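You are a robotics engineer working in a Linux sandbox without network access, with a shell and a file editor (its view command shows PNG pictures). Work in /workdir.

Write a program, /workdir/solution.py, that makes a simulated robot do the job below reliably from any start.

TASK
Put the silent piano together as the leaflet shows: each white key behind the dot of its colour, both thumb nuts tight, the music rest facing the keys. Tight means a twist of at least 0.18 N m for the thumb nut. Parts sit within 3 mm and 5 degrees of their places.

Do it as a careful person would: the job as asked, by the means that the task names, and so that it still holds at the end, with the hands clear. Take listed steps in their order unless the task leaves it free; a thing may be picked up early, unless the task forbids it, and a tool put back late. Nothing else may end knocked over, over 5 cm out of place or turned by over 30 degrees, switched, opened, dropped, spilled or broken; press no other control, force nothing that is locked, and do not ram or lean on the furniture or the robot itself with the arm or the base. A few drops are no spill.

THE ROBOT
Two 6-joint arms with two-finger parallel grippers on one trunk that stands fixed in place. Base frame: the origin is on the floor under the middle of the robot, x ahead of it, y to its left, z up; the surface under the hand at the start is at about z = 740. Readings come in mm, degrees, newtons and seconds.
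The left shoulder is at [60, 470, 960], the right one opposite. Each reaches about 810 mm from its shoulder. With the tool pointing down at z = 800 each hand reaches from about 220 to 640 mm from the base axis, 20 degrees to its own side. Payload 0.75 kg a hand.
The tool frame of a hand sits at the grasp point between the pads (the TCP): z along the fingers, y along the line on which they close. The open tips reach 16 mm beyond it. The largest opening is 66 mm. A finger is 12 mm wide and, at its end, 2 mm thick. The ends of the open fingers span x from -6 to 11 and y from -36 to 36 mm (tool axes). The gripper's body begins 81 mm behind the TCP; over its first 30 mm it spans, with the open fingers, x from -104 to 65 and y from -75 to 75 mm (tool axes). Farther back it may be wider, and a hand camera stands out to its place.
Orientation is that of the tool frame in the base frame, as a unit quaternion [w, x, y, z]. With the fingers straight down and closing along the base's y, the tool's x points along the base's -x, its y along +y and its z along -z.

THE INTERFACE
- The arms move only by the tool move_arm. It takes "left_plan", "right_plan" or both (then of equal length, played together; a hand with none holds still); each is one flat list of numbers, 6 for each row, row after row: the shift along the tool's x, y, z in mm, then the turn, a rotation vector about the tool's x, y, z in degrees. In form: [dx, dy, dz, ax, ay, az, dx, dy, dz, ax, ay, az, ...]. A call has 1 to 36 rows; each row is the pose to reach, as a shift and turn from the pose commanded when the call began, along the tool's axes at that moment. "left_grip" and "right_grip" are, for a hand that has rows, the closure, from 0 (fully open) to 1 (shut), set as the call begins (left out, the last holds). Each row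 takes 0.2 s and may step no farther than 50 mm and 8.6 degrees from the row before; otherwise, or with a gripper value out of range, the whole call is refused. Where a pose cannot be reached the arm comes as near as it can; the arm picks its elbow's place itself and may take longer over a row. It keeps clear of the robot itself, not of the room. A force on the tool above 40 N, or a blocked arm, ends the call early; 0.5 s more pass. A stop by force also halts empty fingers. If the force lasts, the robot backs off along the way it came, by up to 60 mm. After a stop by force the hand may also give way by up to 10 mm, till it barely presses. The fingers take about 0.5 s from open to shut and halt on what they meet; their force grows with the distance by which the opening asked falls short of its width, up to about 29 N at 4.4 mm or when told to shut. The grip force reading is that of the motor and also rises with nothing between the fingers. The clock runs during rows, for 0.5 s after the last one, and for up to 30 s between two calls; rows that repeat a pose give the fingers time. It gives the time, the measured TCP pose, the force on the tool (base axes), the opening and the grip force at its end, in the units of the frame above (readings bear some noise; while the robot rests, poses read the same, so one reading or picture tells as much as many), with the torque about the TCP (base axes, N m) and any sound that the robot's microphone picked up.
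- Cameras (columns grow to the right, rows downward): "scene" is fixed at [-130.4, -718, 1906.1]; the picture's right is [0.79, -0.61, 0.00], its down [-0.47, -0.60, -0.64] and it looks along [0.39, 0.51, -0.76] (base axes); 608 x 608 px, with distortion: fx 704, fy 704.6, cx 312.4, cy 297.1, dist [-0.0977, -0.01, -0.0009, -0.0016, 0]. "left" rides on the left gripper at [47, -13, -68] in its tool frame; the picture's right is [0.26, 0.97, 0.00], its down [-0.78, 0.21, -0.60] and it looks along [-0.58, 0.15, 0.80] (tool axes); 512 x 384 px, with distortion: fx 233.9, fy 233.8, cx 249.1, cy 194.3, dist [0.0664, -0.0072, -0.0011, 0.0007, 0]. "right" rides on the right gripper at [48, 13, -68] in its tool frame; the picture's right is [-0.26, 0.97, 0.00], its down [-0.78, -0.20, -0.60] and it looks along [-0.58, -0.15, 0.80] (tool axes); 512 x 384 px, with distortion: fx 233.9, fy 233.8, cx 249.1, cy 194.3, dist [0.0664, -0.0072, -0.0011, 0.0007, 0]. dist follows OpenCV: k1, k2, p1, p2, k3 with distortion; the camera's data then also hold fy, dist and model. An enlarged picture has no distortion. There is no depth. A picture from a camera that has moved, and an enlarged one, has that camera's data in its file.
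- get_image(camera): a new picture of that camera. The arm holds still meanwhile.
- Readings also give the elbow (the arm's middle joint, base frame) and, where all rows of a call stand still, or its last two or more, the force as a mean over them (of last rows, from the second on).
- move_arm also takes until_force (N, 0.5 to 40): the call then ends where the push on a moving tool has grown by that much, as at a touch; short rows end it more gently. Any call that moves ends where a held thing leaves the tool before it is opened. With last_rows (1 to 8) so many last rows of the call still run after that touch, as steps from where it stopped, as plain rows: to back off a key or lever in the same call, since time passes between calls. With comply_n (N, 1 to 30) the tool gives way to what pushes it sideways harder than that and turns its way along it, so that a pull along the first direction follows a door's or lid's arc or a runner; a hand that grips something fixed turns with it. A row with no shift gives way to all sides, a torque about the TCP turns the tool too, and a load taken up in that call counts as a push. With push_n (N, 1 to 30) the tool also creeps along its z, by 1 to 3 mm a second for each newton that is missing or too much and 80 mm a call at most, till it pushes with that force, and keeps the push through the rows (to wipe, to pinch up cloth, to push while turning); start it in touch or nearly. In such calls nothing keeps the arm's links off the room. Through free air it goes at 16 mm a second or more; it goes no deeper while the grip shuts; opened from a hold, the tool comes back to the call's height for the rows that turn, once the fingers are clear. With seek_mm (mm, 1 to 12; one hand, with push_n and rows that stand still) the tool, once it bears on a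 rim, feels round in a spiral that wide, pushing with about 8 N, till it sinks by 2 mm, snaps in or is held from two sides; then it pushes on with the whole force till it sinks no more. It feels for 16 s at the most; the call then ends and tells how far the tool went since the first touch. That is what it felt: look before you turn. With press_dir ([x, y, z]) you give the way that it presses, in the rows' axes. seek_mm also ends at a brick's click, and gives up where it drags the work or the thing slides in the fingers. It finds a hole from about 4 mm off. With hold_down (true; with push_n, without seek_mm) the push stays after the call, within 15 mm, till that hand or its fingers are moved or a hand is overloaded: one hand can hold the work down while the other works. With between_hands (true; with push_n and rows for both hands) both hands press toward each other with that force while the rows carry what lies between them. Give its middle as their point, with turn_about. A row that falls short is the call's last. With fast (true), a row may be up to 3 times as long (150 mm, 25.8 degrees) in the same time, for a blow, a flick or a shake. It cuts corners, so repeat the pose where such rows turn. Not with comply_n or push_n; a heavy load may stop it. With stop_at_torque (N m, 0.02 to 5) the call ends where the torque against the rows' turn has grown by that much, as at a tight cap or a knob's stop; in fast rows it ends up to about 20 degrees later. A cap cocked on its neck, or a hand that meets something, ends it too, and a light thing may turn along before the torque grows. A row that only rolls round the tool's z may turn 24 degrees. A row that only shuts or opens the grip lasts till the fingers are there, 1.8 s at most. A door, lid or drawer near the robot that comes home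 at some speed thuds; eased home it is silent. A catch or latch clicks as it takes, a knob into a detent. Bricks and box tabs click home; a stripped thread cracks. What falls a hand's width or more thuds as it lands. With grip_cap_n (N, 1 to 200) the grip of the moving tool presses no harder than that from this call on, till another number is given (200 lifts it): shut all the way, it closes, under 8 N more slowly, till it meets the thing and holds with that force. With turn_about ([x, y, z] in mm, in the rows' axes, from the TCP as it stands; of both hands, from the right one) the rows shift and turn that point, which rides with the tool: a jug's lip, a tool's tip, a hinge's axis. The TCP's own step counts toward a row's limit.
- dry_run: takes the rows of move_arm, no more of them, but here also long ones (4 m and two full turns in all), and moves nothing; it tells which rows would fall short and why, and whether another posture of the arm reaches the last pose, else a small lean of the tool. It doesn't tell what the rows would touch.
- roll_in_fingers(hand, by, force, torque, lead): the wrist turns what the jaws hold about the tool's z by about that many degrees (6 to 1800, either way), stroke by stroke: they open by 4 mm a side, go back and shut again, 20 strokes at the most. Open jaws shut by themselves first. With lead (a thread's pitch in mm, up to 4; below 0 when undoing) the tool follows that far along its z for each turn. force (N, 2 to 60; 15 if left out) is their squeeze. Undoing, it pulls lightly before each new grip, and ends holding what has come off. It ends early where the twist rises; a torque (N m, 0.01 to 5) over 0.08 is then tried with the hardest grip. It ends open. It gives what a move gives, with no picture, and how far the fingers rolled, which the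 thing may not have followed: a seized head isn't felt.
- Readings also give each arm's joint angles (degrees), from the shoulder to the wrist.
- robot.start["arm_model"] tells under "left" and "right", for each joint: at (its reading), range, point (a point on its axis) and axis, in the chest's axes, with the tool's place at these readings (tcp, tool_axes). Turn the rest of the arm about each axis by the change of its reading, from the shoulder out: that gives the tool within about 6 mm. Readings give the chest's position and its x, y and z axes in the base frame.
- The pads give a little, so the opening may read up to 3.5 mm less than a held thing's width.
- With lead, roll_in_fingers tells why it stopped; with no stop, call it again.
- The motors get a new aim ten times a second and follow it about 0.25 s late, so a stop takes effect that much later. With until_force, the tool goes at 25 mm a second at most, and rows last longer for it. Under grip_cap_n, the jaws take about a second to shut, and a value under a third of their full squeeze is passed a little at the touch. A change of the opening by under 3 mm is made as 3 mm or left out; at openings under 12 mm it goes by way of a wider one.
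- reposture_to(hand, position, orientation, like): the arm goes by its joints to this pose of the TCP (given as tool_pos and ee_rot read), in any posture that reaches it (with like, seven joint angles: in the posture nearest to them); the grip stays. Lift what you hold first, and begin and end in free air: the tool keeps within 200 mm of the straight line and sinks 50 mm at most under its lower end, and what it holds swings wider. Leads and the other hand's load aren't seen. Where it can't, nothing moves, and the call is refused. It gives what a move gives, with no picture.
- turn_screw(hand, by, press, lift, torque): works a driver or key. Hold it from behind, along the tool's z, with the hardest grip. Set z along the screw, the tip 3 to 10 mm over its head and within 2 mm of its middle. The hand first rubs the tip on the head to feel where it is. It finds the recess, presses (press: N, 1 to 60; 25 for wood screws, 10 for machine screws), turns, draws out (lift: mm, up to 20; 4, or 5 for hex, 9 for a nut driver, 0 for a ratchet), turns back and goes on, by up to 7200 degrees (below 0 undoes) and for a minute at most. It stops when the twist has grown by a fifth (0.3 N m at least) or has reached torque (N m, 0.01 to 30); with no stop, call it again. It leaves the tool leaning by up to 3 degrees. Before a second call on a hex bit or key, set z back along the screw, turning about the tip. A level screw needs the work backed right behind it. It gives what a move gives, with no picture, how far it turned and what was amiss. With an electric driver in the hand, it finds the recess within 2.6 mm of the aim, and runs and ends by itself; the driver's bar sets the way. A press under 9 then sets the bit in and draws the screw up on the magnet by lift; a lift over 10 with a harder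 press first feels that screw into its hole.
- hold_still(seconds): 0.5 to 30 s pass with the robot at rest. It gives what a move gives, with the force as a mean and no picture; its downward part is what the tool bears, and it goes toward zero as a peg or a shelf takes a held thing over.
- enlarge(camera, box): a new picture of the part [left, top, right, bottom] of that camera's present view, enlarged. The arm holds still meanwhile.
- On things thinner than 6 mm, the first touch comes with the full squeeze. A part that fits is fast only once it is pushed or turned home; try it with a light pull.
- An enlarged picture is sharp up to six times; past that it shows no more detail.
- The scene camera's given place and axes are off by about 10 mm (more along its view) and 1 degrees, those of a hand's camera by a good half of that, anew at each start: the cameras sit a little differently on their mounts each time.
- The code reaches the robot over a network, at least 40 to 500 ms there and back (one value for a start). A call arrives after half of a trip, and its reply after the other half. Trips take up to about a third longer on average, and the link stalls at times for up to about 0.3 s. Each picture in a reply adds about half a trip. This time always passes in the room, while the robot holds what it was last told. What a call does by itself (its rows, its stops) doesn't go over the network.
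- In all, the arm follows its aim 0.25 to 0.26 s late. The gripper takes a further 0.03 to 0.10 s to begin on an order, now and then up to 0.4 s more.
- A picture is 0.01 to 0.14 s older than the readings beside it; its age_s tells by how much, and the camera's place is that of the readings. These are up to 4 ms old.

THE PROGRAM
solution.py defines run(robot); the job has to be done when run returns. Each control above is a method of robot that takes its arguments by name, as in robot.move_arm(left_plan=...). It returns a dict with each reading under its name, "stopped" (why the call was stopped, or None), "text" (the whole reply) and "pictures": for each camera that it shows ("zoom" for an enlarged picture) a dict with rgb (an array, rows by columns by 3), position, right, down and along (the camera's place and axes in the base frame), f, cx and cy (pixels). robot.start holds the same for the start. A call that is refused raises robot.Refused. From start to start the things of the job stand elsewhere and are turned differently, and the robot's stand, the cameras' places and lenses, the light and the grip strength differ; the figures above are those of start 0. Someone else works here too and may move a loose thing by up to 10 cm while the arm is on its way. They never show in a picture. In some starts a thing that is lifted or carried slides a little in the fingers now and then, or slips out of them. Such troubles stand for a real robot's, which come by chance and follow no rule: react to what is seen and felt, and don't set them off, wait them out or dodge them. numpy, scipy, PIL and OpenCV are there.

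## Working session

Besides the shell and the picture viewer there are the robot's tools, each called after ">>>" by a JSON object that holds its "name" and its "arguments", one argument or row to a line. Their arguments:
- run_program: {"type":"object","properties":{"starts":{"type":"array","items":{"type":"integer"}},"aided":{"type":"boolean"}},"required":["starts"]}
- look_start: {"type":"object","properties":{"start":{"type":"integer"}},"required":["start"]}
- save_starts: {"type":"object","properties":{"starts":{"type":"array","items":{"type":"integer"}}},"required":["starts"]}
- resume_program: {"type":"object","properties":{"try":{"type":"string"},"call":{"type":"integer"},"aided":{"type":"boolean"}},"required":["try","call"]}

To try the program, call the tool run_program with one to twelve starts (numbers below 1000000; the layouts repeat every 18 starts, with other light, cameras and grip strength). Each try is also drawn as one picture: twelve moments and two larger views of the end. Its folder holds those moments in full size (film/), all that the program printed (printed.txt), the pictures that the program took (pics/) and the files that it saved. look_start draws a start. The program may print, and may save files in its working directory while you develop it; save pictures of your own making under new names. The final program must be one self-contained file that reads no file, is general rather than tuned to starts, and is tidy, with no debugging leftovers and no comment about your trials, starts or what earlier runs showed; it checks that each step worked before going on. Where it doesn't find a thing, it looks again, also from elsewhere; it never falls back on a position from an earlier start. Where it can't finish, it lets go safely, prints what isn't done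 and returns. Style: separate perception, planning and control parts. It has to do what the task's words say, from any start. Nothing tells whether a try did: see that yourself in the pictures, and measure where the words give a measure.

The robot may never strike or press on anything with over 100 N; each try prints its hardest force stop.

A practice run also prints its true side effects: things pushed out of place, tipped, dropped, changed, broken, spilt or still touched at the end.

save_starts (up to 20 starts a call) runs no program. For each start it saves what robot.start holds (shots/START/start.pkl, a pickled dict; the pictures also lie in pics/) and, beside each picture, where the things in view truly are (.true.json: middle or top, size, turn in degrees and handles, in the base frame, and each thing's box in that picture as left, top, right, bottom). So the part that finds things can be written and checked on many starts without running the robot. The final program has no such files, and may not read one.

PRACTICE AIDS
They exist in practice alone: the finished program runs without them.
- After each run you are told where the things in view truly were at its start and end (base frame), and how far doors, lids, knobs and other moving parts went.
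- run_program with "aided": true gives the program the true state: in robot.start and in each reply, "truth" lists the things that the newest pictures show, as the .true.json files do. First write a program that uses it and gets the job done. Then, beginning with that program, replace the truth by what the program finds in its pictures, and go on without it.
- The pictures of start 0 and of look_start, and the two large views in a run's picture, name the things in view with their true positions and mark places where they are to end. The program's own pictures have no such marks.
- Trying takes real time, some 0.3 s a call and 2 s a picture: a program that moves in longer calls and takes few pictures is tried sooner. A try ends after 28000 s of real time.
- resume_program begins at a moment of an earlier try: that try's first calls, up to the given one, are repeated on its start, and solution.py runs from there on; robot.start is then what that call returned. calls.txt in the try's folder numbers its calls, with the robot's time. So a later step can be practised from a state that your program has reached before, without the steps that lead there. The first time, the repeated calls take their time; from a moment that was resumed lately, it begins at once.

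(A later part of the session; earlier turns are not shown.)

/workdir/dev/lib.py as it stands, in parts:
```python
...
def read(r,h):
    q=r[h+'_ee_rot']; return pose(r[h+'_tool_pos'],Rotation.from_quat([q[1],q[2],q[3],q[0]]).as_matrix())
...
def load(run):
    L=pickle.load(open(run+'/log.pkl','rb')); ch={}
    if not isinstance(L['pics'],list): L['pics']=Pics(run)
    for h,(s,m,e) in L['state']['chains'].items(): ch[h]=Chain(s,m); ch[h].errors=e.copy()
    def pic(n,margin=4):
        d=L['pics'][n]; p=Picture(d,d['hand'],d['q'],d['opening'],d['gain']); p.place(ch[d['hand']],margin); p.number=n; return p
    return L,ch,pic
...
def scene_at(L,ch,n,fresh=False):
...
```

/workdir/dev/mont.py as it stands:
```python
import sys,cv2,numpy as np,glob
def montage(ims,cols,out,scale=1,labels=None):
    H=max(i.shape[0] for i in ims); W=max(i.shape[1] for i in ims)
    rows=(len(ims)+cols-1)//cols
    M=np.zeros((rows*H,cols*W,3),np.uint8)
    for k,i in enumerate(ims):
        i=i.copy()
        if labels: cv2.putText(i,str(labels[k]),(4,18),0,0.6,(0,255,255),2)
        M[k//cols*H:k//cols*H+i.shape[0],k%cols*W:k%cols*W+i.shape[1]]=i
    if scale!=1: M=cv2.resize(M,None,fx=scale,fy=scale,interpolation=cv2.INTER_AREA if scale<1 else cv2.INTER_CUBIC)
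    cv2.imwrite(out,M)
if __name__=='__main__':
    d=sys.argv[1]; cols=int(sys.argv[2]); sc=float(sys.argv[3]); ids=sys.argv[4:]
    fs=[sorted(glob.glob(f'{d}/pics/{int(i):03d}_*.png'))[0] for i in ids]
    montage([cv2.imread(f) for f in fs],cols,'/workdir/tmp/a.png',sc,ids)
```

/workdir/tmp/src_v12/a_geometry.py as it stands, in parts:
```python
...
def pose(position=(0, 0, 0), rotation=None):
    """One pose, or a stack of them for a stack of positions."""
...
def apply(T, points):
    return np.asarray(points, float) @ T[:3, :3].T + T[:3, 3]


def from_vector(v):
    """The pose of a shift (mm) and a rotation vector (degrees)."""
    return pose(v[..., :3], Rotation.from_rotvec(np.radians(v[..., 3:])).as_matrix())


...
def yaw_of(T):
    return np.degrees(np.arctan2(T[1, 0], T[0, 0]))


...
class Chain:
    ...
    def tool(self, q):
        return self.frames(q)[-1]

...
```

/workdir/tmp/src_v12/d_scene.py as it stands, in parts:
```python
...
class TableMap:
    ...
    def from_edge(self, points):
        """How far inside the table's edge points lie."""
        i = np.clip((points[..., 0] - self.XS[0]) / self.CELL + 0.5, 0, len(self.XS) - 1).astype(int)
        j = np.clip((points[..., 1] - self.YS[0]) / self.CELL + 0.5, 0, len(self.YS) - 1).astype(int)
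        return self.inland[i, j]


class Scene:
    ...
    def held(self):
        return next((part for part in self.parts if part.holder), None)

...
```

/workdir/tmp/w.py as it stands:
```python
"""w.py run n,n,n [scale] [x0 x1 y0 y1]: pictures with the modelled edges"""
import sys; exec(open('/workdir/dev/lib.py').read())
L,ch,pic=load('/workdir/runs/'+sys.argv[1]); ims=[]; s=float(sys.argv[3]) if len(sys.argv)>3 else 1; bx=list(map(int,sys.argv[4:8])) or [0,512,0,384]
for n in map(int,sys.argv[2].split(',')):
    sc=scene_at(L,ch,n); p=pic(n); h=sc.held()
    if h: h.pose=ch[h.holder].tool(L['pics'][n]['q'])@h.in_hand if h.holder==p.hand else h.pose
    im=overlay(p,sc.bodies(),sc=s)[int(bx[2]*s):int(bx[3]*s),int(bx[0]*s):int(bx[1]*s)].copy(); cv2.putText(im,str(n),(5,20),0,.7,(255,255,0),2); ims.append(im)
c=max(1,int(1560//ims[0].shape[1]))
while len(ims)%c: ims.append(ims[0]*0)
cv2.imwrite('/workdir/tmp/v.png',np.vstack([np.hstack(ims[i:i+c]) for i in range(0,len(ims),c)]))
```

View /workdir/tmp/v.png

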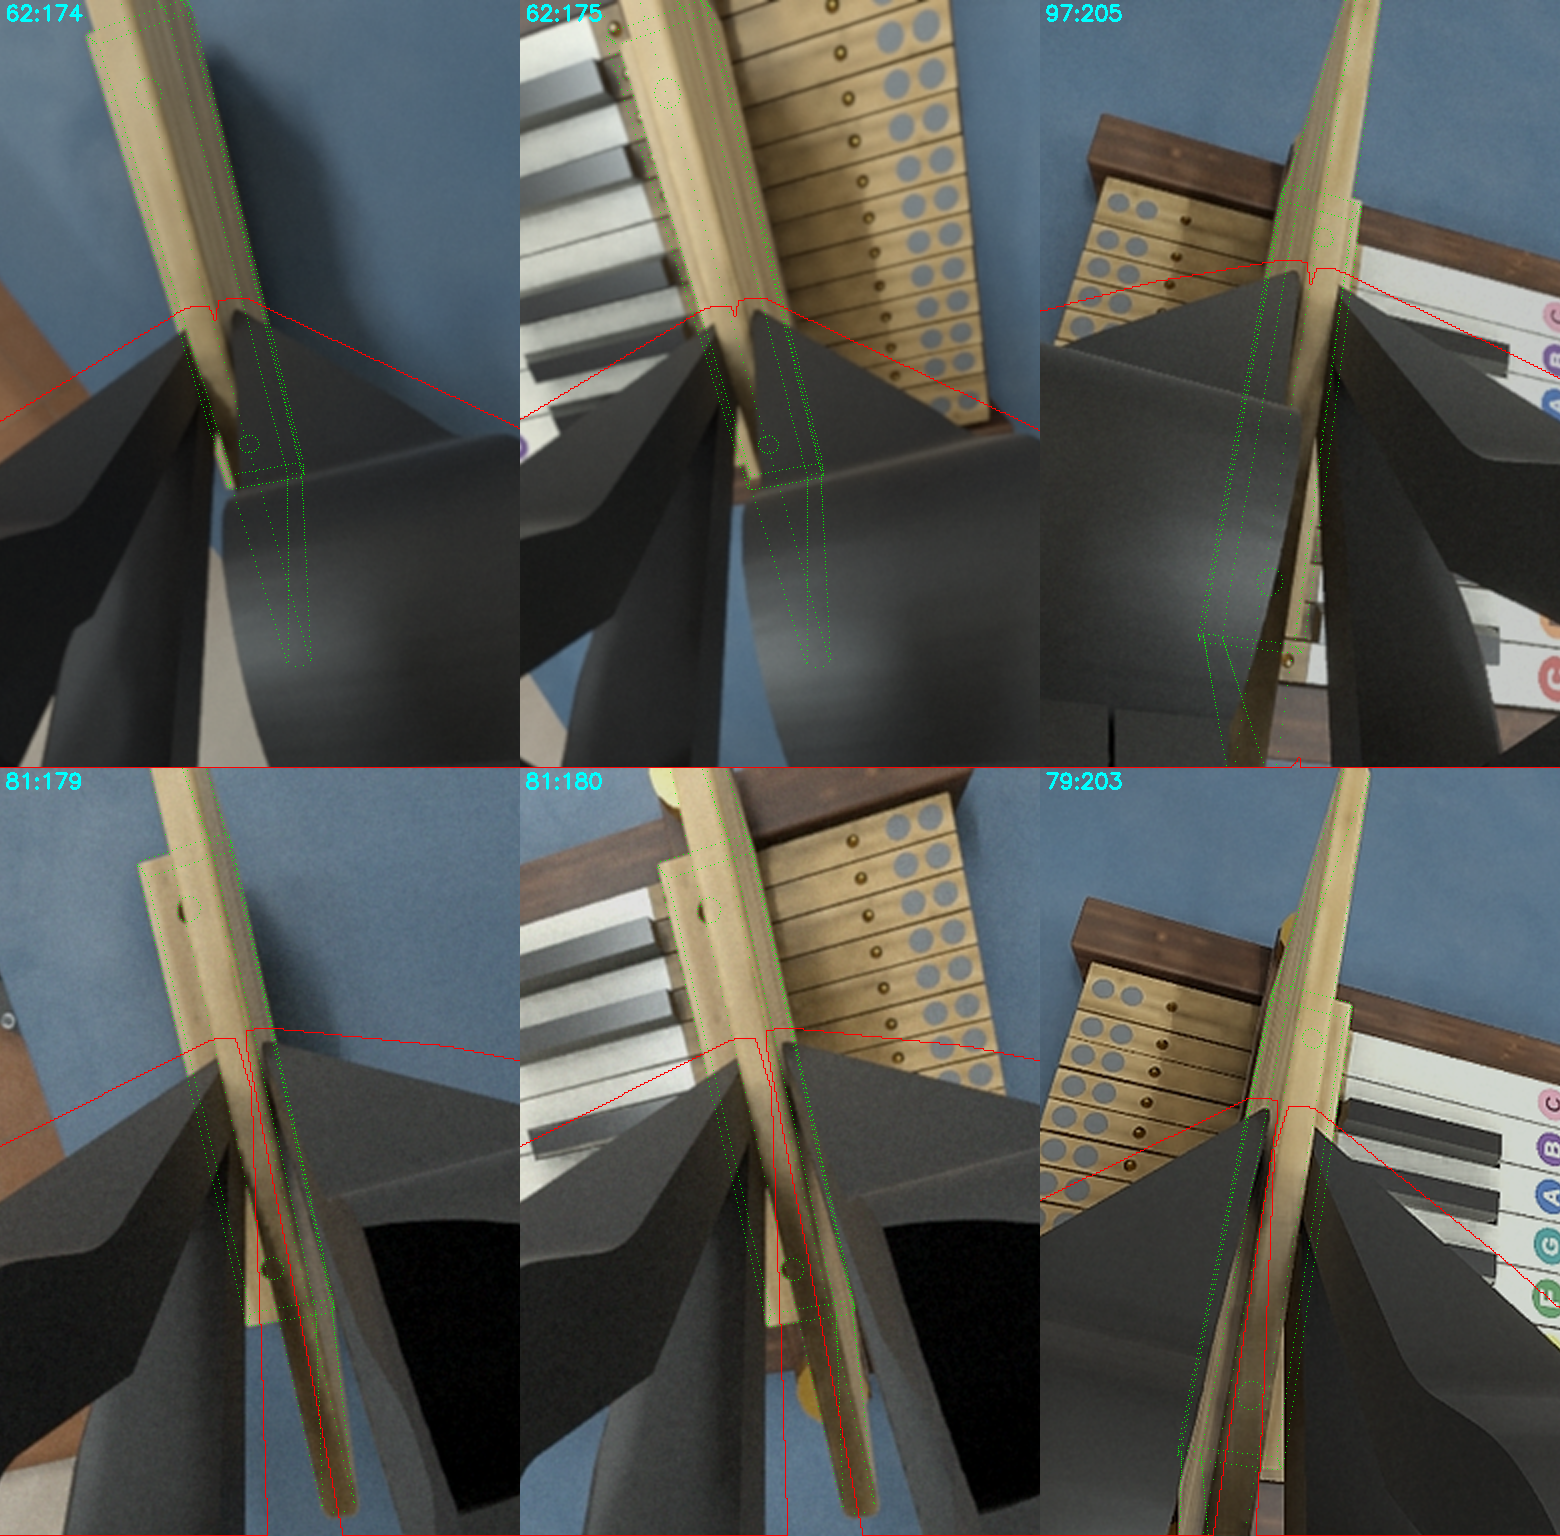

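```bash
cd /workdir && awk '/FETCH music rest/{f=1} f' runs/021_start62/notes.txt | grep -vE "  ease|bed pic|hold pic|RUB|grip" | tail -n +12 | cut -c1-210 | head -80
```

```text
[727 1520] TROUBLE in lower the music rest didn't go over its pins
[727 1520] RECOVER
[728 1522] INSERT music rest [ 0. 43. 57.] lift 0.0 q [ 37.  43.  61.   9.  68. 122.]
[730 1524]   offsets [ 0.88 -1.61 24.82  0.88 -1.68 24.8 ]
[734 1532]   offsets [-0.78 -0.23 13.23 -0.78  0.22 13.05]
[734 1532]   LOWER
[736 1535]   offsets [-1.27  1.83  8.14 -1.28  1.78  6.99]
[739 1540]   offsets [-1.48  0.34  8.41 -1.49  0.5   6.72]
[742 1545]   offsets [-1.7  -0.16  8.5  -1.72  0.07  6.53]
[745 1551]   offsets [-1.74 -0.47  8.54 -1.76 -0.08  6.5 ]
[748 1556]   offsets [-1.78 -1.37  8.79 -1.8  -0.46  6.6 ]
[748 1556] TROUBLE in lower the music rest didn't go over its pins
[748 1556] RECOVER
[749 1558] INSERT music rest [ 0. 43. 57.] lift 0.0 q [ 37.  43.  61.   9.  67. 122.]
[751 1560]   offsets [ 0.9  -1.79 24.6   0.9  -1.64 24.96]
[756 1570]   offsets [-1.76 -0.22 16.25 -1.77 -1.09 15.18]
[761 1580]   offsets [-2.42 -0.18 15.47 -2.43 -0.21 14.54]
[766 1590]   offsets [ 0.99  2.09 15.42  0.99  1.86 15.09]
[766 1590] TROUBLE in insert the music rest doesn't come over its pins
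[766 1590] RECOVER
[767 1592] SET DOWN music rest [ 511. -252.]
[773 1608]   confirm music rest pic 193 [ 1.42  0.4  -0.12  0.02 -0.01 -0.47] 59/1.00
[773 1608] FETCH music rest right 28,13,67/15 yaw180 cost 1.1 at [ 512.43 -255.47] 
[775 1611]   confirm music rest pic 194 [ 1.01 -0.17  0.24 -0.07  0.02  0.12] 73/0.95
[780 1620] INSERT music rest [ 0. 43. 57.] lift 0.0 q [ 35.  39.  68.   9.  65. 119.]
[783 1632]   offsets [ 3.04  1.04 20.85  3.03  0.84 21.81]
[788 1642]   offsets [ 0.76  0.11 12.94  0.76 -0.04 13.71]
[788 1642]   LOWER
[790 1645]   offsets [ 0.01  5.1   9.38 -0.01  3.9   8.28]
[790 1645] TROUBLE in lower the music rest didn't go over its pins
[790 1645] RECOVER
[791 1647] INSERT music rest [ 0. 43. 57.] lift 0.0 q [ 35.  39.  68.   9.  65. 119.]
[793 1648]   offsets [ 0.5  -0.22 23.68  0.5  -0.64 23.68]
[795 1652]   offsets [ 0.13  0.46 12.13  0.13  0.22 11.86]
[795 1652]   LOWER
[797 1655]   offsets [0.37 5.12 9.03 0.36 4.14 7.74]
[797 1655] TROUBLE in lower the music rest didn't go over its pins
[797 1655] RECOVER
[798 1657] INSERT music rest [ 0. 43. 57.] lift 0.0 q [ 35.  39.  68.   9.  65. 119.]
[800 1659]   offsets [ 0.79 -0.69 25.33  0.79 -0.72 25.63]
[802 1662]   offsets [ 0.72 -0.33 12.3   0.72 -0.43 12.59]
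[802 1662]   LOWER
[804 1665]   offsets [ 0.97 -0.09  0.89  0.97  0.07  1.12]
[805 1667]   lowered [ 0.34 -0.25  0.95  0.34  0.02  0.82]
[808 1670]   above_seat pic 205 None [0.36 0.01 1.44 0.36 0.12 1.16] 13/1.00 13/1.00 13/1.00
[810 1675]   above_seat pic 206 None [ 0.48 -0.41  1.31  0.48 -0.2   1.13] 12/0.50 12/0.52 12/0.50
[812 1679]   above_seat pic 207 None [ 1.01 -0.81  0.5   1.01 -0.68  0.26] 14/0.52 14/0.52 14/0.52
[812 1679] TROUBLE in insert the music rest isn't on its pins
[812 1679] RECOVER
[812 1679] FETCH music rest right 28,13,67/15 yaw180 cost 0.6 at [485.54 -96.59] 
[814 1684]   confirm music rest pic 208 [-1.01  0.73  0.26  0.28 -0.09 -0.07] 19/0.79 18/0.75 41/0.57 3/0.06 20/0.83 21/0.81 25/0.78
[818 1692] INSERT music rest [ 0. 43. 57.] lift 0.0 q [ 35.  39.  67.  10.  65. 119.]
[820 1694]   offsets [-0.14 -0.59 27.12 -0.14 -0.18 26.98]
[822 1697]   offsets [-0.08  0.69 12.36 -0.08  0.93 12.72]
[822 1697]   LOWER
[824 1700]   offsets [-0.45  0.01  1.86 -0.45  0.67  1.55]
[825 1702]   lowered [-0.53  0.3   1.47 -0.53  0.94  1.16]
[828 1705]   above_seat pic 213 None [-0.64  0.49  2.13 -0.64  0.9   1.63] 0/0.00 0/0.00 0/0.00
[830 1709]   above_seat pic 214 -0.45661030242238787 [-0.08  0.01 -0.48 -0.08  0.03 -0.46] 38/0.60 38/0.60 37/0.57
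[830 1709] SEATED music rest
[830 1709] RECOVER
```

```bash
cd /workdir && python3 tmp/w.py 021_start62 205,206,207,214 1.5
```

```text
(no output)
```

View /workdir/tmp/v.png

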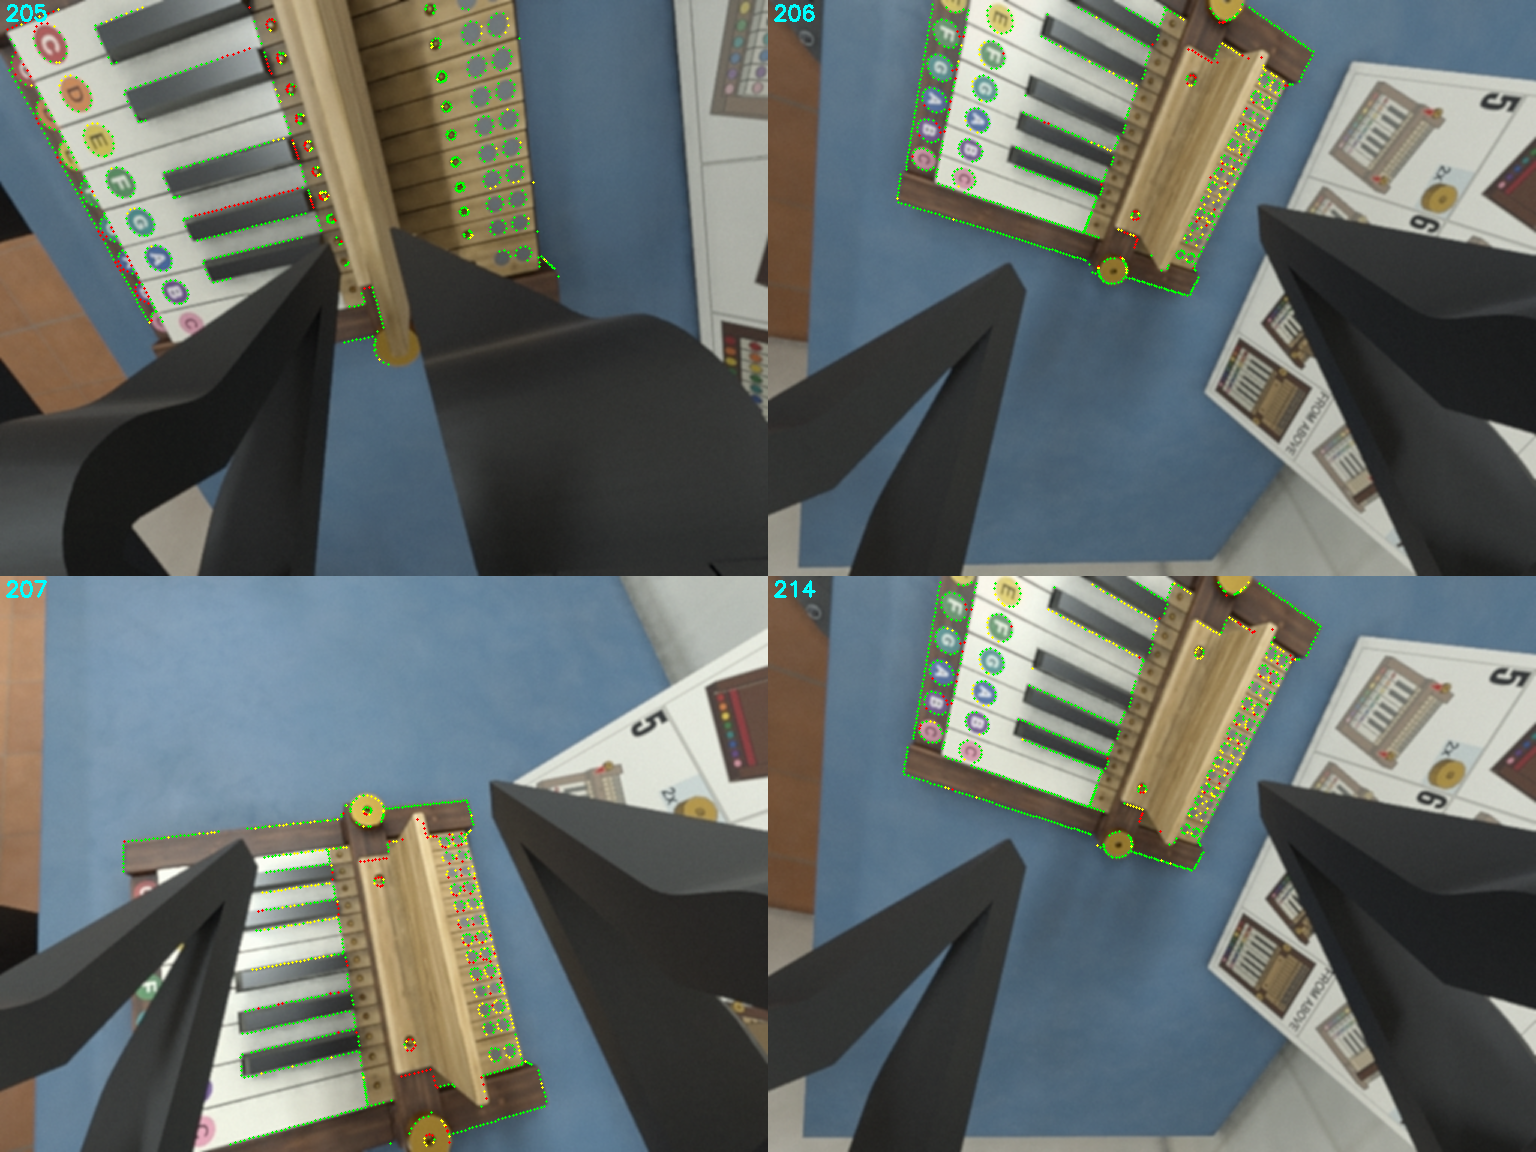

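```bash
cd /workdir && cat src/e_plan.py; sed -n 250,333p src/f_moves.py
```

```text
# ======================================================================
# Planning: clearances, routes and views
# ======================================================================

def underside(shape):
    """Points all over a shape's bounding box, leaving out its inside."""
    axes = [np.linspace(low, high, int((high - low) / 12) + 2) for low, high in zip(shape.low, shape.high)]
    points = grid(*axes)
    return points[np.isclose(np.abs(points - shape.middle), shape.extent).sum(1) >= 2]


class Relief:
    """The heights of everything on the table, to check clearances against."""

    ORIGIN, SIZE = np.array([100.0, -850.0]), (900, 1700)
    ARM_FOOT = ((125, 25.0), (80, 250.0))
    TRUNK_FRONT, TRUNK_HEIGHT = 178, 92.0

    def __init__(self, scene, without=(), reserved=()):
        self.table = scene.table
        heights = np.zeros(self.SIZE, np.float32)
        bodies = [(part.shape, T) for part, T in scene.obstacles() if part not in without]
        tops = [apply(T, solid.corners()) for shape, T in [*bodies, *reserved] for solid in shape.solids]
        for corners in sorted(tops, key=lambda corners: corners[:, 2].max()):
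            outline = cv2.convexHull(np.round(8 * (corners[:, 1::-1] - self.ORIGIN[::-1])).astype(np.int32))
            cv2.fillConvexPoly(heights, outline, float(corners[:, 2].max() - TABLE_Z), shift=3)
        for chain in scene.chains.values():
            for radius, height in self.ARM_FOOT:
                cv2.circle(heights, np.round(chain.shoulder[1::-1] - self.ORIGIN[::-1]).astype(int).tolist(), radius, height, -1)
        trunk = heights[:self.TRUNK_FRONT - int(self.ORIGIN[0])]
        trunk[:] = np.maximum(trunk, self.TRUNK_HEIGHT)
        if self.table is not None:
            heights = np.maximum(heights, cv2.resize(self.table.heights, self.SIZE[::-1]))
        self.near = cv2.dilate(heights, np.ones((5, 5), np.uint8))
        self.wide = cv2.dilate(heights, np.ones((15, 15), np.uint8))

    def cells(self, points):
        cells = np.clip(points[..., :2] - self.ORIGIN + 0.5, 0, np.array(self.SIZE) - 1).astype(int)
        return cells[..., 0], cells[..., 1]

    def draped(self, shape, near):
        """Batches of poses, around `near`, of a shape that rests on other things like a rod along its x."""
        places = grid(*[np.arange(-135.0, 136, 3)] * 2)
        places = places[np.linalg.norm(places, axis=1) < 136] + near[:2, 3]
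        rear, front = (np.linspace(0, end, 10)[1:] for end in (shape.low[0], shape.high[0]))
        for yaw in np.radians(yaw_of(near) + np.arange(-75, 76, 3)):
            along, across = np.array([[np.cos(yaw), np.sin(yaw), 0], [-np.sin(yaw), np.cos(yaw), 0]])
            behind, ahead = (self.wide[self.cells(places[:, None] + side[:, None] * along[:2])] for side in (rear, front))
            slopes = (ahead[:, None] - behind[..., None]) / (front - rear[:, None])
            heights = (behind[..., None] - slopes * rear[:, None]).reshape(len(places), -1)
            rows = np.nonzero((heights.max(1) > 1) & (heights.max(1) < 90))[0]
            chords = heights[rows].argmax(1)
            x = unit(along + slopes.reshape(len(places), -1)[rows, chords, None] * UP)
            yield pose(np.c_[places[rows], TABLE_Z + heights[rows, chords]], np.stack([x, across + 0 * x, np.cross(x, across)], -1))

    def room(self, poses, points, wide=True):
        """For each pose, how far the lowest of the points stays above what is under it."""
        world = points @ np.swapaxes(poses[..., :3, :3], -1, -2) + poses[..., None, :3, 3]
        return (world[..., 2] - TABLE_Z - (self.wide if wide else self.near)[self.cells(world)]).min(-1)

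    def hand_room(self, tools, opening):
        """Height to spare under a hand that works close to things."""
        ends, others = hand_points(round(opening))
        return np.minimum(self.room(tools, ends, wide=False), self.room(tools, others) - 5)


def straight(chain, start, goal, step=8.0):
    """Joint angles along the straight way between two tool poses."""
    distance, angle = gap(start, goal)
    count = int(max(distance / step, angle / 3)) + 1
    return chain.joints(np.stack([between(start, goal, k / count) for k in range(1, count + 1)]))


def swings(chain, start, goal):
    """Ways between two postures: first one that turns about the vertical, then the joints' own."""
    count = int(np.abs((goal - start) * (2, 2, 2, 1, 1, 1)).max() / 4) + 2
    fractions = np.linspace(0, 1, count + 1)[1:]
    A, B = chain.tool(start), chain.tool(goal)
    by_joints = goal[0] - start[0] - goal[5] + start[5]
    heading = by_joints + wrap(yaw_of(B @ turn("z", 90)) - yaw_of(A @ turn("z", 90)) - by_joints)
    wrists = [(T @ shift(z=-chain.HAND))[:3, 3] for T in (A, B)]
    ends = [pose(rotation=T[:3, :3]) for T in (A, turn("z", -heading) @ B)]
    yield chain.joints(np.stack([pose(wrists[0] + f * (wrists[1] - wrists[0])) @ turn("z", f * heading)
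                                 @ between(*ends, f) @ shift(z=chain.HAND) for f in fractions]))
    yield start + fractions[:, None] * (goal - start)


def route(chain, relief, start, goal, opening, load=None):
    """A free way from one posture to another: up, across as low as will do, and down.

    `load` is the held part, which has to stay over the table. Returns the joint angles, or None.
    """
    points = np.concatenate(hand_points(round(opening)))
    if load is not None:
        points = np.concatenate([points, apply(load.in_hand, underside(load.shape))])
    ends = [chain.tool(start), chain.tool(goal)]

    def across(a, b):
        for way in swings(chain, a, b):
            if chain.slack(way).min() > -2 and np.abs(np.diff(way, axis=0)).max() < 30:
                tools = np.stack([chain.tool(q) for q in way])
                if relief.room(tools, points).min() > 12 and (load is None or over_table(tools)):
                    return way

    def over_table(tools):
        inland = relief.table.from_edge((tools @ load.in_hand @ np.r_[load.shape.middle, 1])[:, :3])
        return inland.min() >= min(inland[0], inland[-1], 50) - 8

    lifts = [max(0.0, 18 - relief.room(T, points)) for T in ends]
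    levels = [T[2, 3] + min(lift, 90.0) for T, lift in zip(ends, lifts)]
    for extra in (0, 15, 35, 60, 90, 130):
        tops = [chain.hoisted(T, max(level, min(levels) + extra) - T[2, 3]) for T, level in zip(ends, levels)]
        up = np.clip(straight(chain, ends[0], tops[0]), chain.LOW - 1, chain.HIGH + 1)
        a, b, down = up[-1], chain.joints(tops[1]), straight(chain, tops[1], ends[1])
        if min(chain.slack(np.vstack([up, down, b]))) < -2:
            break
        stops = [[]] if extra < 60 else [[]] + [[q] for q in detours(chain, a, b)]
        for stop in stops:
            legs = [across(*leg) for leg in zip([a] + stop, stop + [b])]
            if all(leg is not None for leg in legs):
                return np.vstack([up, *legs, down])
    return None


def detours(chain, start, goal):
    """Postures beside the way between two others."""
    middles = (chain.tool(q) for q in ((start + goal) / 2, 0.8 * start + 0.2 * goal, 0.2 * start + 0.8 * goal))
    postures = [chain.joints(shift(x, 0, z) @ middle) for middle in middles
                for x, z in ((-60, 0), (60, 0), (-130, 20), (0, 80), (-100, 100))]
    return [q for q in postures if chain.slack(q) > 0]


class Views:
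    """A stock of postures, high over the near half of the table, from which a hand can look."""

    def __init__(self, chain, side):
        rng = np.random.default_rng(0)
        draws = rng.uniform((220, -60, 890, -180, -10, -25), (440, 640, 1080, 180, 50, 25), (4000, 6))
        tools = np.stack([pointing((x, side * y, z), *angles) for x, y, z, *angles in draws])
        postures = chain.joints(tools)
        usable = (chain.slack(postures) > 6) & (postures[:, 2] > 28) & (np.abs(postures[:, 3]) < 70)
        self.chain, self.postures, self.tools = chain, postures[usable], tools[usable]

    def sight(self, lens, points, farthest):
        """Which points each posture would show, through the lens of an earlier picture."""
        shown = []
        for cameras in np.array_split(self.tools @ self.chain.camera_in_tool(), 20):
            offsets = points - cameras[:, None, :3, 3]
            distances = np.linalg.norm(offsets, axis=2)
            shown.append(lens.shows(lens.project(offsets @ cameras[:, :3, :3]), 12)
                         & (distances < farthest) & (-offsets[..., 2] > 0.66 * distances))
        return np.concatenate(shown)

    def travel(self, q):
        return np.abs((self.postures - q) * (2, 2, 2, 1, 1, 1)).max(1)

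    def worth(self, lens, points, interest, q):
        """How much of interest each posture would show, for the way there from `q`."""
        far, near = (self.sight(lens, points, farthest) @ np.float32(interest) for farthest in (480, 340))
        return (far + 0.4 * near) / (1 + self.travel(q) / 1500)
                      if grasp.rescue and landing[2, :3] @ grasp.outward > 0.7]
        hold = hold._replace(hold=landing @ hold.hold)
        spot = self.relay(part, [hold], takers=takers).spot
        if spot is None and not stands_flat(part.last_pose):
            spot = self.relay(part, [hold], takers=[hold]).spot
        return Delivery(part.last_pose if spot is None else spot @ landing, None, 0.0)


class SlidePlanner(Planner):
    """Plans how the bed is slid over the table by its rail: within easy reach for the nuts, and back again."""

    MOVES = np.array([move for move in grid(np.arange(-180.0, 1, 15), np.arange(-330.0, 331, 15), [0]) if np.linalg.norm(move) > 25])
    CENTRE = np.array([0.0, 10.0])
    EASY_ELBOW, AT_HOME = 62.0, 22.0

    def __init__(self, scene):
        super().__init__(scene)
        self.start, self.rail = level(scene.bed.pose), scene.rail
        self.loose = [part for part in scene.parts if part.loose() and part is not scene.bed]
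        self.fixed = Relief(scene, without=[scene.bed, *self.loose])

    def in_the_way(self, goal):
        """The loose parts that the bed would meet; None if it would meet anything else or leave the table."""
        rim = underside(self.scene.bed.shape.padded(8, 8))
        points = np.concatenate([apply(T, rim[rim[:, 2] < 1]) for T in stations(self.start, goal, 15)])
        points = points[~self.scene.bed.covers(points, 10)]
        if (self.fixed.near[self.fixed.cells(points)] > 1).any() or (self.scene.table.from_edge(points) < -20).any():
            return None
        return [part for part in self.loose if part.covers(points, 8).any()]

    def handle(self, goal):
        """The hold on the rail that is within reach all the way and twists the bed the least."""
        push = unit((inverse(self.start) @ goal)[:2, 3])
        slides = [Slide(goal, None, None, np.inf)]
        for hand, grasp in product(HANDS, [grasp for grasp in self.rail.grasps if grasp.exact]):
            hold = self.rail.seat.pose @ grasp.hold
            tools, lever = np.stack([self.start, goal]) @ hold, apply(hold @ PAD, (0, 0, 0))[:2] - self.CENTRE
            cost = strain(self.chains[hand], tools).max() + abs(grasp.tilt - 10) / 50 + self.rail.failures[hand, grasp] \
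                + abs(lever[0] * push[1] - lever[1] * push[0]) / 40 + (lever[0] / 90) ** 2 - lever @ push / 400
            if cost < slides[-1].cost and np.ptp(self.chains[hand].joints(tools), axis=0).max() < 90 \
                    and min(self.relief.hand_room(tools[0], grasp.opening), self.fixed.hand_room(tools[1], grasp.opening)) > 1:
                slides.append(Slide(goal, hand, grasp, cost))
        return slides[-1]

    def clear_way(self, part, goal):
        """How a loose part can be laid aside, out of the bed's way and near the hand that the bed goes to."""
        hand = min(HANDS, key=lambda hand: np.linalg.norm(self.chains[hand].shoulder - goal[:3, 3]))
        upright = [Hold(hand, grasp, grasp.hold, 0.0) for grasp in part.grasps if grasp.exact and grasp.tilt == 0]
        reserved = [(self.scene.bed.shape.padded(24, 24), T) for T in stations(self.start, goal, 40)]
        return self.relay(part, self.givers(part), reserved=reserved, takers=upright if part.kind == "nut" else None)

    def best(self, goals, costs, worst):
        """The slide to the cheapest goal or, before that, the pick that clears its way; None if none costs under `worst`."""
        best, costs = None, costs + np.linalg.norm(goals[:, :3, 3] - self.start[:3, 3], axis=1) / 120
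        for index in np.argsort(costs)[:60]:
            blockers = self.in_the_way(goals[index]) if costs[index] < worst - 0.2 else None
            cost = np.inf if blockers is None else costs[index] + sum(0.7 + 0.5 * part.relays for part in blockers)
            slide = self.handle(goals[index]) if cost < worst - 0.2 else None
            if slide and cost + slide.cost / 2 < worst - 0.2:
                plan = self.clear_way(blockers[0], slide.goal) if blockers else slide
                best, worst = (plan, cost + slide.cost / 2) if plan.hand else (best, worst)
        return best

    def toward_hands(self, nuts):
        """What brings the open studs near enough for an upright hand; None if one of them is that near."""
        goals = pose(np.vstack([np.zeros(3), self.MOVES])) @ self.start
        tools = np.stack([goals @ seat.pose @ nuts[0].grasps[0].hold for seat in self.scene.open_seats(nuts[0])])
        givers, costs = [self.givers(nut) for nut in nuts], []
        for hand in HANDS:
            fetching = [min([RELAY_COST] + [way.cost + way.grasp.cost for way in ways if way.hand == hand]) for ways in givers]
            stretch = (np.maximum(self.EASY_ELBOW - np.nan_to_num(self.chains[hand].joints(tools)[..., 2]), 0) / 7) ** 2
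            if stretch[:, 0].min() + min(fetching) < 1.5 or not any(givers):
                return None
            costs.append(np.minimum(stretch, 9.0).sum(0) + sum(fetching))
        costs = np.min(costs, axis=0)
        usable = [index for index in np.nonzero(costs < costs[0] - 0.4)[0] if self.in_the_way(goals[index]) is not None]
        return self.best(goals[usable], costs[usable], costs[0] + 1.5)

    def homeward(self, home):
        """What brings the bed back to where it stood, or just short of that; None if it is there."""
        if gap(self.start, home)[0] < 1.7 * self.AT_HOME:
            return None
        offsets = grid((-self.AT_HOME, -self.AT_HOME / 2), (-self.AT_HOME / 2, 0, self.AT_HOME / 2), [0])
        return self.best(pose(offsets) @ home, np.abs(offsets[:, 1]) / 50, np.inf)
```

```bash
cd /workdir && grep -n "thud" runs/021_start73/notes.txt | cut -c1-300 | head; n=$(grep -n "thud" runs/021_start73/notes.txt | head -1 | cut -d: -f1); sed -n "$((n-22)),$((n+8))p" runs/021_start73/notes.txt | cut -c1-220; ls runs/021_start73 | head -20
```

```text
251:[276 708] move_arm stopped in row 15 (right hand): the held thing left the tool; the commanded pose is now the measured one ['heard: thud, thud, thud', 'stopped in row 15 (right hand): the held thing left the tool; the commanded pose is now the measured one']
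[251 643]   hold pic 80 [-0.2  -0.27  0.82  0.37  0.01  0.42] 134/1.00
[251 643]   bed pic 80 [-0.07 -0.4  -0.54  0.04  0.11  0.01] 182/0.91
[251 643]   offsets [ 0.17 -0.64  9.3  -0.61 -0.65  9.79]
[252 646]   lowered [ 0.33 -0.39  1.72 -0.34 -0.39  1.92]
[253 648]   grip 20.4 -> 20.5
[255 650]   bed pic 81 [-0.09 -0.17  0.26  0.05 -0.1  -0.04] 294/0.96
[255 650]   above_seat pic 81 1.285735792697267 [ 0.15 -0.34  0.69 -0.11 -0.34  1.29] 154/0.98 154/0.98 154/0.98
[255 650] SEATED red key
[255 650] FETCH teal key left 0,54,9/12 yaw90 cost 1.7 at [589.51 323.12] relay to [361.22 -17.56]
[258 662]   confirm teal key pic 82 [-2.27 -1.19 -1.63  0.12 -0.    0.45] 222/0.86
[259 666]   ease [ 0.3   1.24  0.49 -0.32  0.07 -0.12] dq [ 0.26 -0.09  0.06 -0.48 -0.03  0.59] [-1  1  1  1 -1 -1]
[260 668]   grip 0.0 -> 11.4
[262 670]   hold pic 83 [-0.31 -0.51 -0.45 -1.1  -0.2  -0.  ] 109/0.89
[262 670] SET DOWN teal key [361.22 -17.56]
[265 680]   grip 19.7 -> 19.4
[267 682]   confirm teal key pic 84 [ 0.05 -0.01 -1.19 -0.04  0.01 -0.06] 206/0.97
[267 682] FETCH teal key right 0,38,10/22 yaw90 cost 0.1 at [357.87 -17.47] 
[271 696]   confirm teal key pic 85 [ 0.14 -3.51  1.39 -0.04 -0.01  0.01] 216/0.97
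[272 700]   ease [-0.45 -0.2  -0.08 -0.04  0.1   0.2 ] dq [-0.02  0.01 -0.01  0.13  0.17 -0.27] [-1  1  1  1 -1 -1]
[273 701]   grip 0.0 -> 11.4
[275 703]   hold pic 86 [ 0.18  0.61 -0.    0.15  0.01  0.08] 131/1.00
[275 703] INSERT teal key [10.07 20.   23.5 ] lift 0.0 q [  34.   48.   71.  -18.   45. -133.]
[276 708] move_arm stopped in row 15 (right hand): the held thing left the tool; the commanded pose is now the measured one ['heard: thud, thud, thud', 'stopped in row 15 (right hand): the held thing left the tool; the c
[276 708] TROUBLE in insert the right arm was stopped in row 15 (right hand): the held thing left the tool; the commanded pose is now the measured one
[276 708] RECOVER
[278 710]   grip 0.0 -> 0.0
[281 716]   find_again teal key pic 87 None 7/0.07 10/0.11 12/0.06 6/0.46 0/0.00 31/0.15 10/0.10 0/0.00 8/0.08 0/0.00
[281 716] look right pic 87 doubt 0.44 missing ['teal ']
[283 728]   find_again teal key pic 88 None 0/0.00 12/0.08 4/0.08 3/0.07
[283 728] look right pic 88 doubt 0.44 missing ['teal ']
[285 737]   find_again teal key pic 89 None 14/0.22 24/0.23 8/0.07 15/0.10 15/0.62 1/0.06 12/0.10 18/0.38 15/0.24 12/0.11 9/0.06 16/0.34 2/0.14 32/0.29
calls.txt
film
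film.png
log.pkl
notes.txt
p_0.pkl
p_1.pkl
p_10.pkl
p_100.pkl
p_101.pkl
p_102.pkl
p_103.pkl
p_104.pkl
p_105.pkl
p_106.pkl
p_107.pkl
p_108.pkl
p_109.pkl
p_11.pkl
p_110.pkl
```

```bash
cd /workdir && cat > tmp/k3.py <<'E'
import sys; exec(open('/workdir/dev/lib.py').read())
L,ch,pic=load('/workdir/runs/021_start73')
n,kw,rep=L['calls'][275]; print(n,[ (k,len(v)) for k,v in kw.items()]); prev=L['calls'][273][2]
T0=read(prev,'right'); rows=np.array(kw['right_plan']).reshape(-1,6)
sc=scene_at(L,ch,86); h=sc.held()
print('bed',sc.bed.pose[:3,3],yaw_of(sc.bed.pose))
for k,r in enumerate(rows):
    T=T0@from_vector(r)@h.in_hand; print(k+1,apply(T,(0,-11,0)).round(),'yaw %.0f'%yaw_of(T),'inland %.0f'%sc.table.from_edge(apply(T,(0,-11,0))))
print(rep['right_tool_pos'],[ (t['name'],t['centre']) for t in rep.get('truth') or [] if 'teal' in t['name']])
E
python3 tmp/k3.py; python3 tmp/w.py 021_start73 86,87 1.5
```

```text
move_arm [('right_plan', 174)]
bed [ 521.47 -158.41  740.3 ] -90.3037010313266
1 [358. -43. 768.] yaw -2 inland 76
2 [358. -41. 791.] yaw -2 inland 76
3 [358. -41. 813.] yaw -2 inland 76
4 [358. -41. 830.] yaw 0 inland 76
5 [357. -44. 830.] yaw 7 inland 72
6 [357. -47. 830.] yaw 14 inland 72
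7 [356. -51. 830.] yaw 20 inland 72
8 [356. -55. 830.] yaw 27 inland 72
9 [353. -63. 816.] yaw 33 inland 72
10 [353. -68. 816.] yaw 40 inland 72
11 [354. -73. 816.] yaw 47 inland 72
12 [355. -79. 817.] yaw 54 inland 72
13 [356. -85. 817.] yaw 60 inland 72
14 [357. -91. 817.] yaw 67 inland 72
15 [359. -97. 817.] yaw 74 inland 76
16 [ 362. -104.  817.] yaw 80 inland 76
17 [ 365. -110.  818.] yaw 87 inland 81
18 [ 368. -117.  818.] yaw 94 inland 86
19 [ 372. -124.  818.] yaw 100 inland 86
20 [ 377. -130.  818.] yaw 107 inland 91
21 [ 381. -137.  818.] yaw 114 inland 96
22 [ 387. -143.  819.] yaw 120 inland 100
23 [ 392. -149.  819.] yaw 127 inland 105
24 [ 398. -154.  819.] yaw 134 inland 115
25 [ 405. -160.  819.] yaw 140 inland 119
26 [ 412. -164.  819.] yaw 147 inland 124
27 [ 419. -169.  819.] yaw 154 inland 134
28 [ 426. -173.  819.] yaw 160 inland 138
29 [ 434. -176.  819.] yaw 167 inland 148
[322.8, -75.9, 854.8] [('teal dot key', [344.0, 326.0, 15.0])]
```

View /workdir/tmp/v.png

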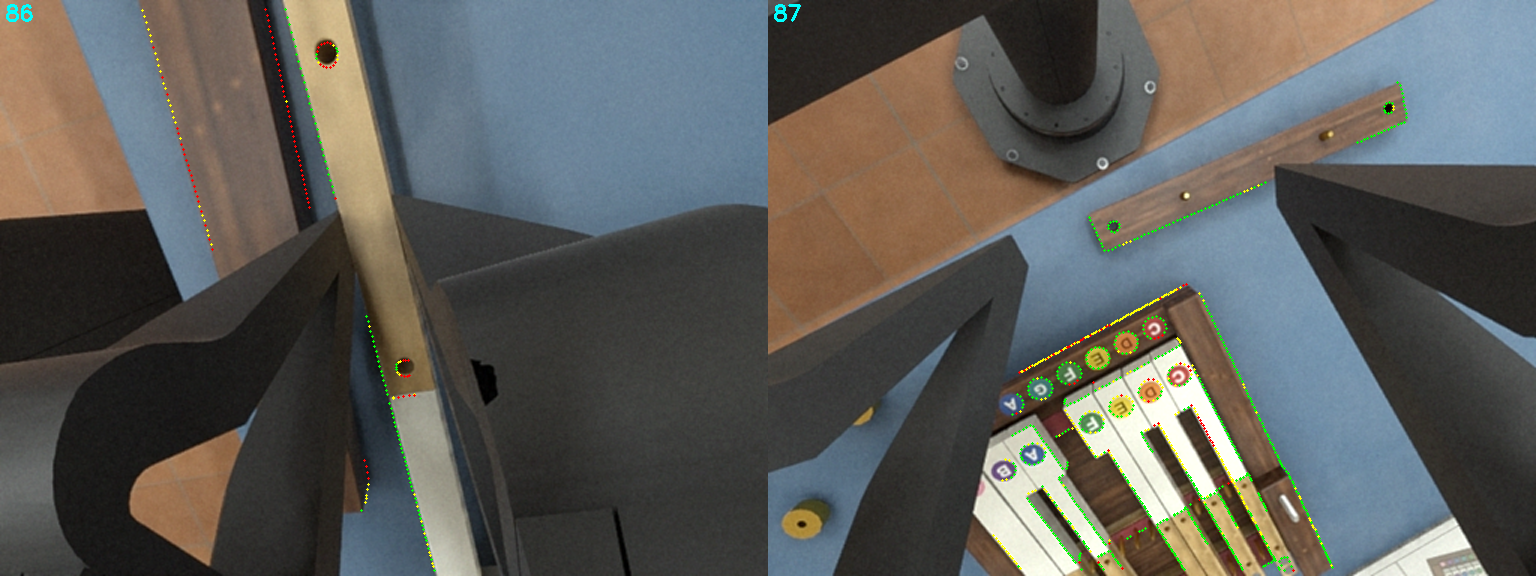

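```bash
cd /workdir && cat > tmp/k4.py <<'E'
import sys; exec(open('/workdir/dev/lib.py').read())
out=[]
for run in sys.argv[1:]:
    L,ch,pic=load('/workdir/runs/'+run); P=[]
    for n in L['pics'].ids:
        d=L['pics'][n]; P.append((n,d['call'],d['hand'],d['q'],d['parts']))
    sc=scene_at(L,ch,L['pics'].ids[-1]); shapes=[p.shape for p in sc.parts]; kinds=[p.kind for p in sc.parts]
    rows_all=[]
    for (n,c,hand,q,parts),(n2,c2,*_) in zip(P,P[1:]):
        held=[k for k,r in enumerate(parts) if r[2]==hand]
        if not held: continue
        k=held[0]
        for i in range(c,min(c+3,c2)):
            nm,kw,rep=L['calls'][i]
            if nm!='move_arm' or hand+'_plan' not in kw or hand+'_grip' in kw: break
            rows=np.array(kw[hand+'_plan']).reshape(-1,6)
            if np.abs(rows[:,:3]).max()<60: break
            if i==c: T0=ch[hand].tool(q)
            Ts=T0@from_vector(rows); T0=Ts[-1]
            com=(0,38,7) if kinds[k] in('white','black') else shapes[k].middle
            pts=(Ts@parts[k][3]@np.r_[com,1])[:,:3]; inl=sc.table.from_edge(pts)
            rows_all+=[(v,z-740,n) for v,z in zip(inl,pts[:,2])]
            if inl.min()<40: out.append((run,n,kinds[k],len(rows),int(inl[0]),int(inl.min()),int(inl[-1]),int((inl<40).sum())))
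    a=np.array(rows_all); print(run,len(a),'<25: %.2f <40: %.2f <60: %.2f  height %.0f'%((a[:,0]<25).mean(),(a[:,0]<40).mean(),(a[:,0]<60).mean(),np.median(a[:,1])))
print([o[1:] for o in out][:60])
E
python3 tmp/k4.py 021_start{59,61,62,63,73,75,76,77,79,80,81,97} | cut -c1-2500
```

```text
021_start59 769 <25: 0.10 <40: 0.15 <60: 0.24  height 79
021_start61 870 <25: 0.09 <40: 0.11 <60: 0.15  height 80
021_start62 598 <25: 0.01 <40: 0.04 <60: 0.09  height 71
021_start63 587 <25: 0.00 <40: 0.00 <60: 0.01  height 81
021_start73 320 <25: 0.09 <40: 0.14 <60: 0.23  height 70
021_start75 432 <25: 0.00 <40: 0.00 <60: 0.01  height 72
021_start76 482 <25: 0.00 <40: 0.00 <60: 0.00  height 80
021_start77 654 <25: 0.03 <40: 0.09 <60: 0.21  height 75
021_start79 894 <25: 0.07 <40: 0.08 <60: 0.12  height 80
021_start80 557 <25: 0.01 <40: 0.04 <60: 0.13  height 66
021_start81 553 <25: 0.00 <40: 0.00 <60: 0.02  height 80
021_start97 903 <25: 0.09 <40: 0.11 <60: 0.15  height 81
[(43, 'white', 19, 214, 19, 19, 6), (46, 'white', 28, 23, 4, 76, 25), (61, 'white', 19, 305, 38, 38, 5), (64, 'white', 29, 42, 19, 119, 9), (70, 'white', 27, 276, 23, 23, 3), (70, 'white', 19, 19, 4, 33, 19), (79, 'white', 24, 224, 23, 28, 12), (124, 'rail', 27, 66, 38, 38, 1), (127, 'rail', 17, 33, 33, 233, 2), (137, 'rail', 29, 47, -38, 100, 15), (140, 'rail', 24, 100, -23, 19, 20), (143, 'rail', 15, 38, 38, 243, 1), (43, 'white', 26, 128, 4, 4, 13), (46, 'white', 20, 23, 23, 300, 3), (67, 'white', 21, 329, 19, 19, 5), (70, 'white', 28, 19, 4, 81, 22), (84, 'black', 21, 133, 14, 14, 8), (87, 'black', 20, 23, 23, 291, 3), (94, 'black', 21, 133, 14, 14, 13), (97, 'black', 20, 19, 19, 296, 3), (104, 'black', 31, 210, 19, 19, 9), (107, 'black', 28, 23, 19, 157, 14), (40, 'white', 22, 95, 33, 47, 7), (68, 'white',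 27, 315, 38, 38, 1), (68, 'white', 19, 33, 19, 47, 12), (130, 'rail', 10, 38, 38, 62, 1), (52, 'white', 21, 42, -9, 57, 14), (63, 'white', 22, 71, -4, 52, 13), (76, 'white', 31, 95, 14, 100, 10), (86, 'white', 29, 76, 28, 138, 9), (48, 'white', 21, 62, 33, 38, 16), (68, 'white', 20, 300, 33, 33, 5), (71, 'white', 29, 42, 19, 119, 9), (79, 'white', 27, 276, 23, 23, 3), (79, 'white', 19, 19, 4, 33, 19), (90, 'white', 23, 90, 33, 33, 8), (138, 'rail', 27, 66, 38, 38, 1), (141, 'rail', 17, 38, 38, 238, 1), (45, 'white', 26, 128, 9, 9, 13), (48, 'white', 20, 19, 19, 300, 3), (71, 'white', 21, 300, 19, 19, 5), (74, 'white', 28, 19, -4, 76, 23), (80, 'black', 21, 133, 19, 19, 8), (83, 'black', 20, 23, 23, 291, 3), (89, 'black', 21, 66, 14, 14, 12), (92, 'black', 20, 23, 23, 296, 3), (110, 'black', 33, 248, 33, 95, 4), (39, 'white', 21, 90, 28, 42, 7), (49, 'white', 20, 62, 38, 52, 4), (68, 'white', 27, 310, 38, 38, 1), (68, 'white', 19, 33, 19, 42, 13), (43, 'white', 26, 128, 9, 9, 13), (46, 'white', 20, 23, 23, 300, 3), (69, 'white', 21, 329, 19, 19, 6), (72, 'white', 28, 23, 4, 81, 22), (75, 'white', 28, 14, -4, 76, 23), (91, 'black', 21, 133, 14, 14, 8), (94, 'black', 20, 19, 19, 291, 3), (97, 'black', 20, 19, 19, 296, 3), (103, 'black', 21, 66, 14, 14, 11)]
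```

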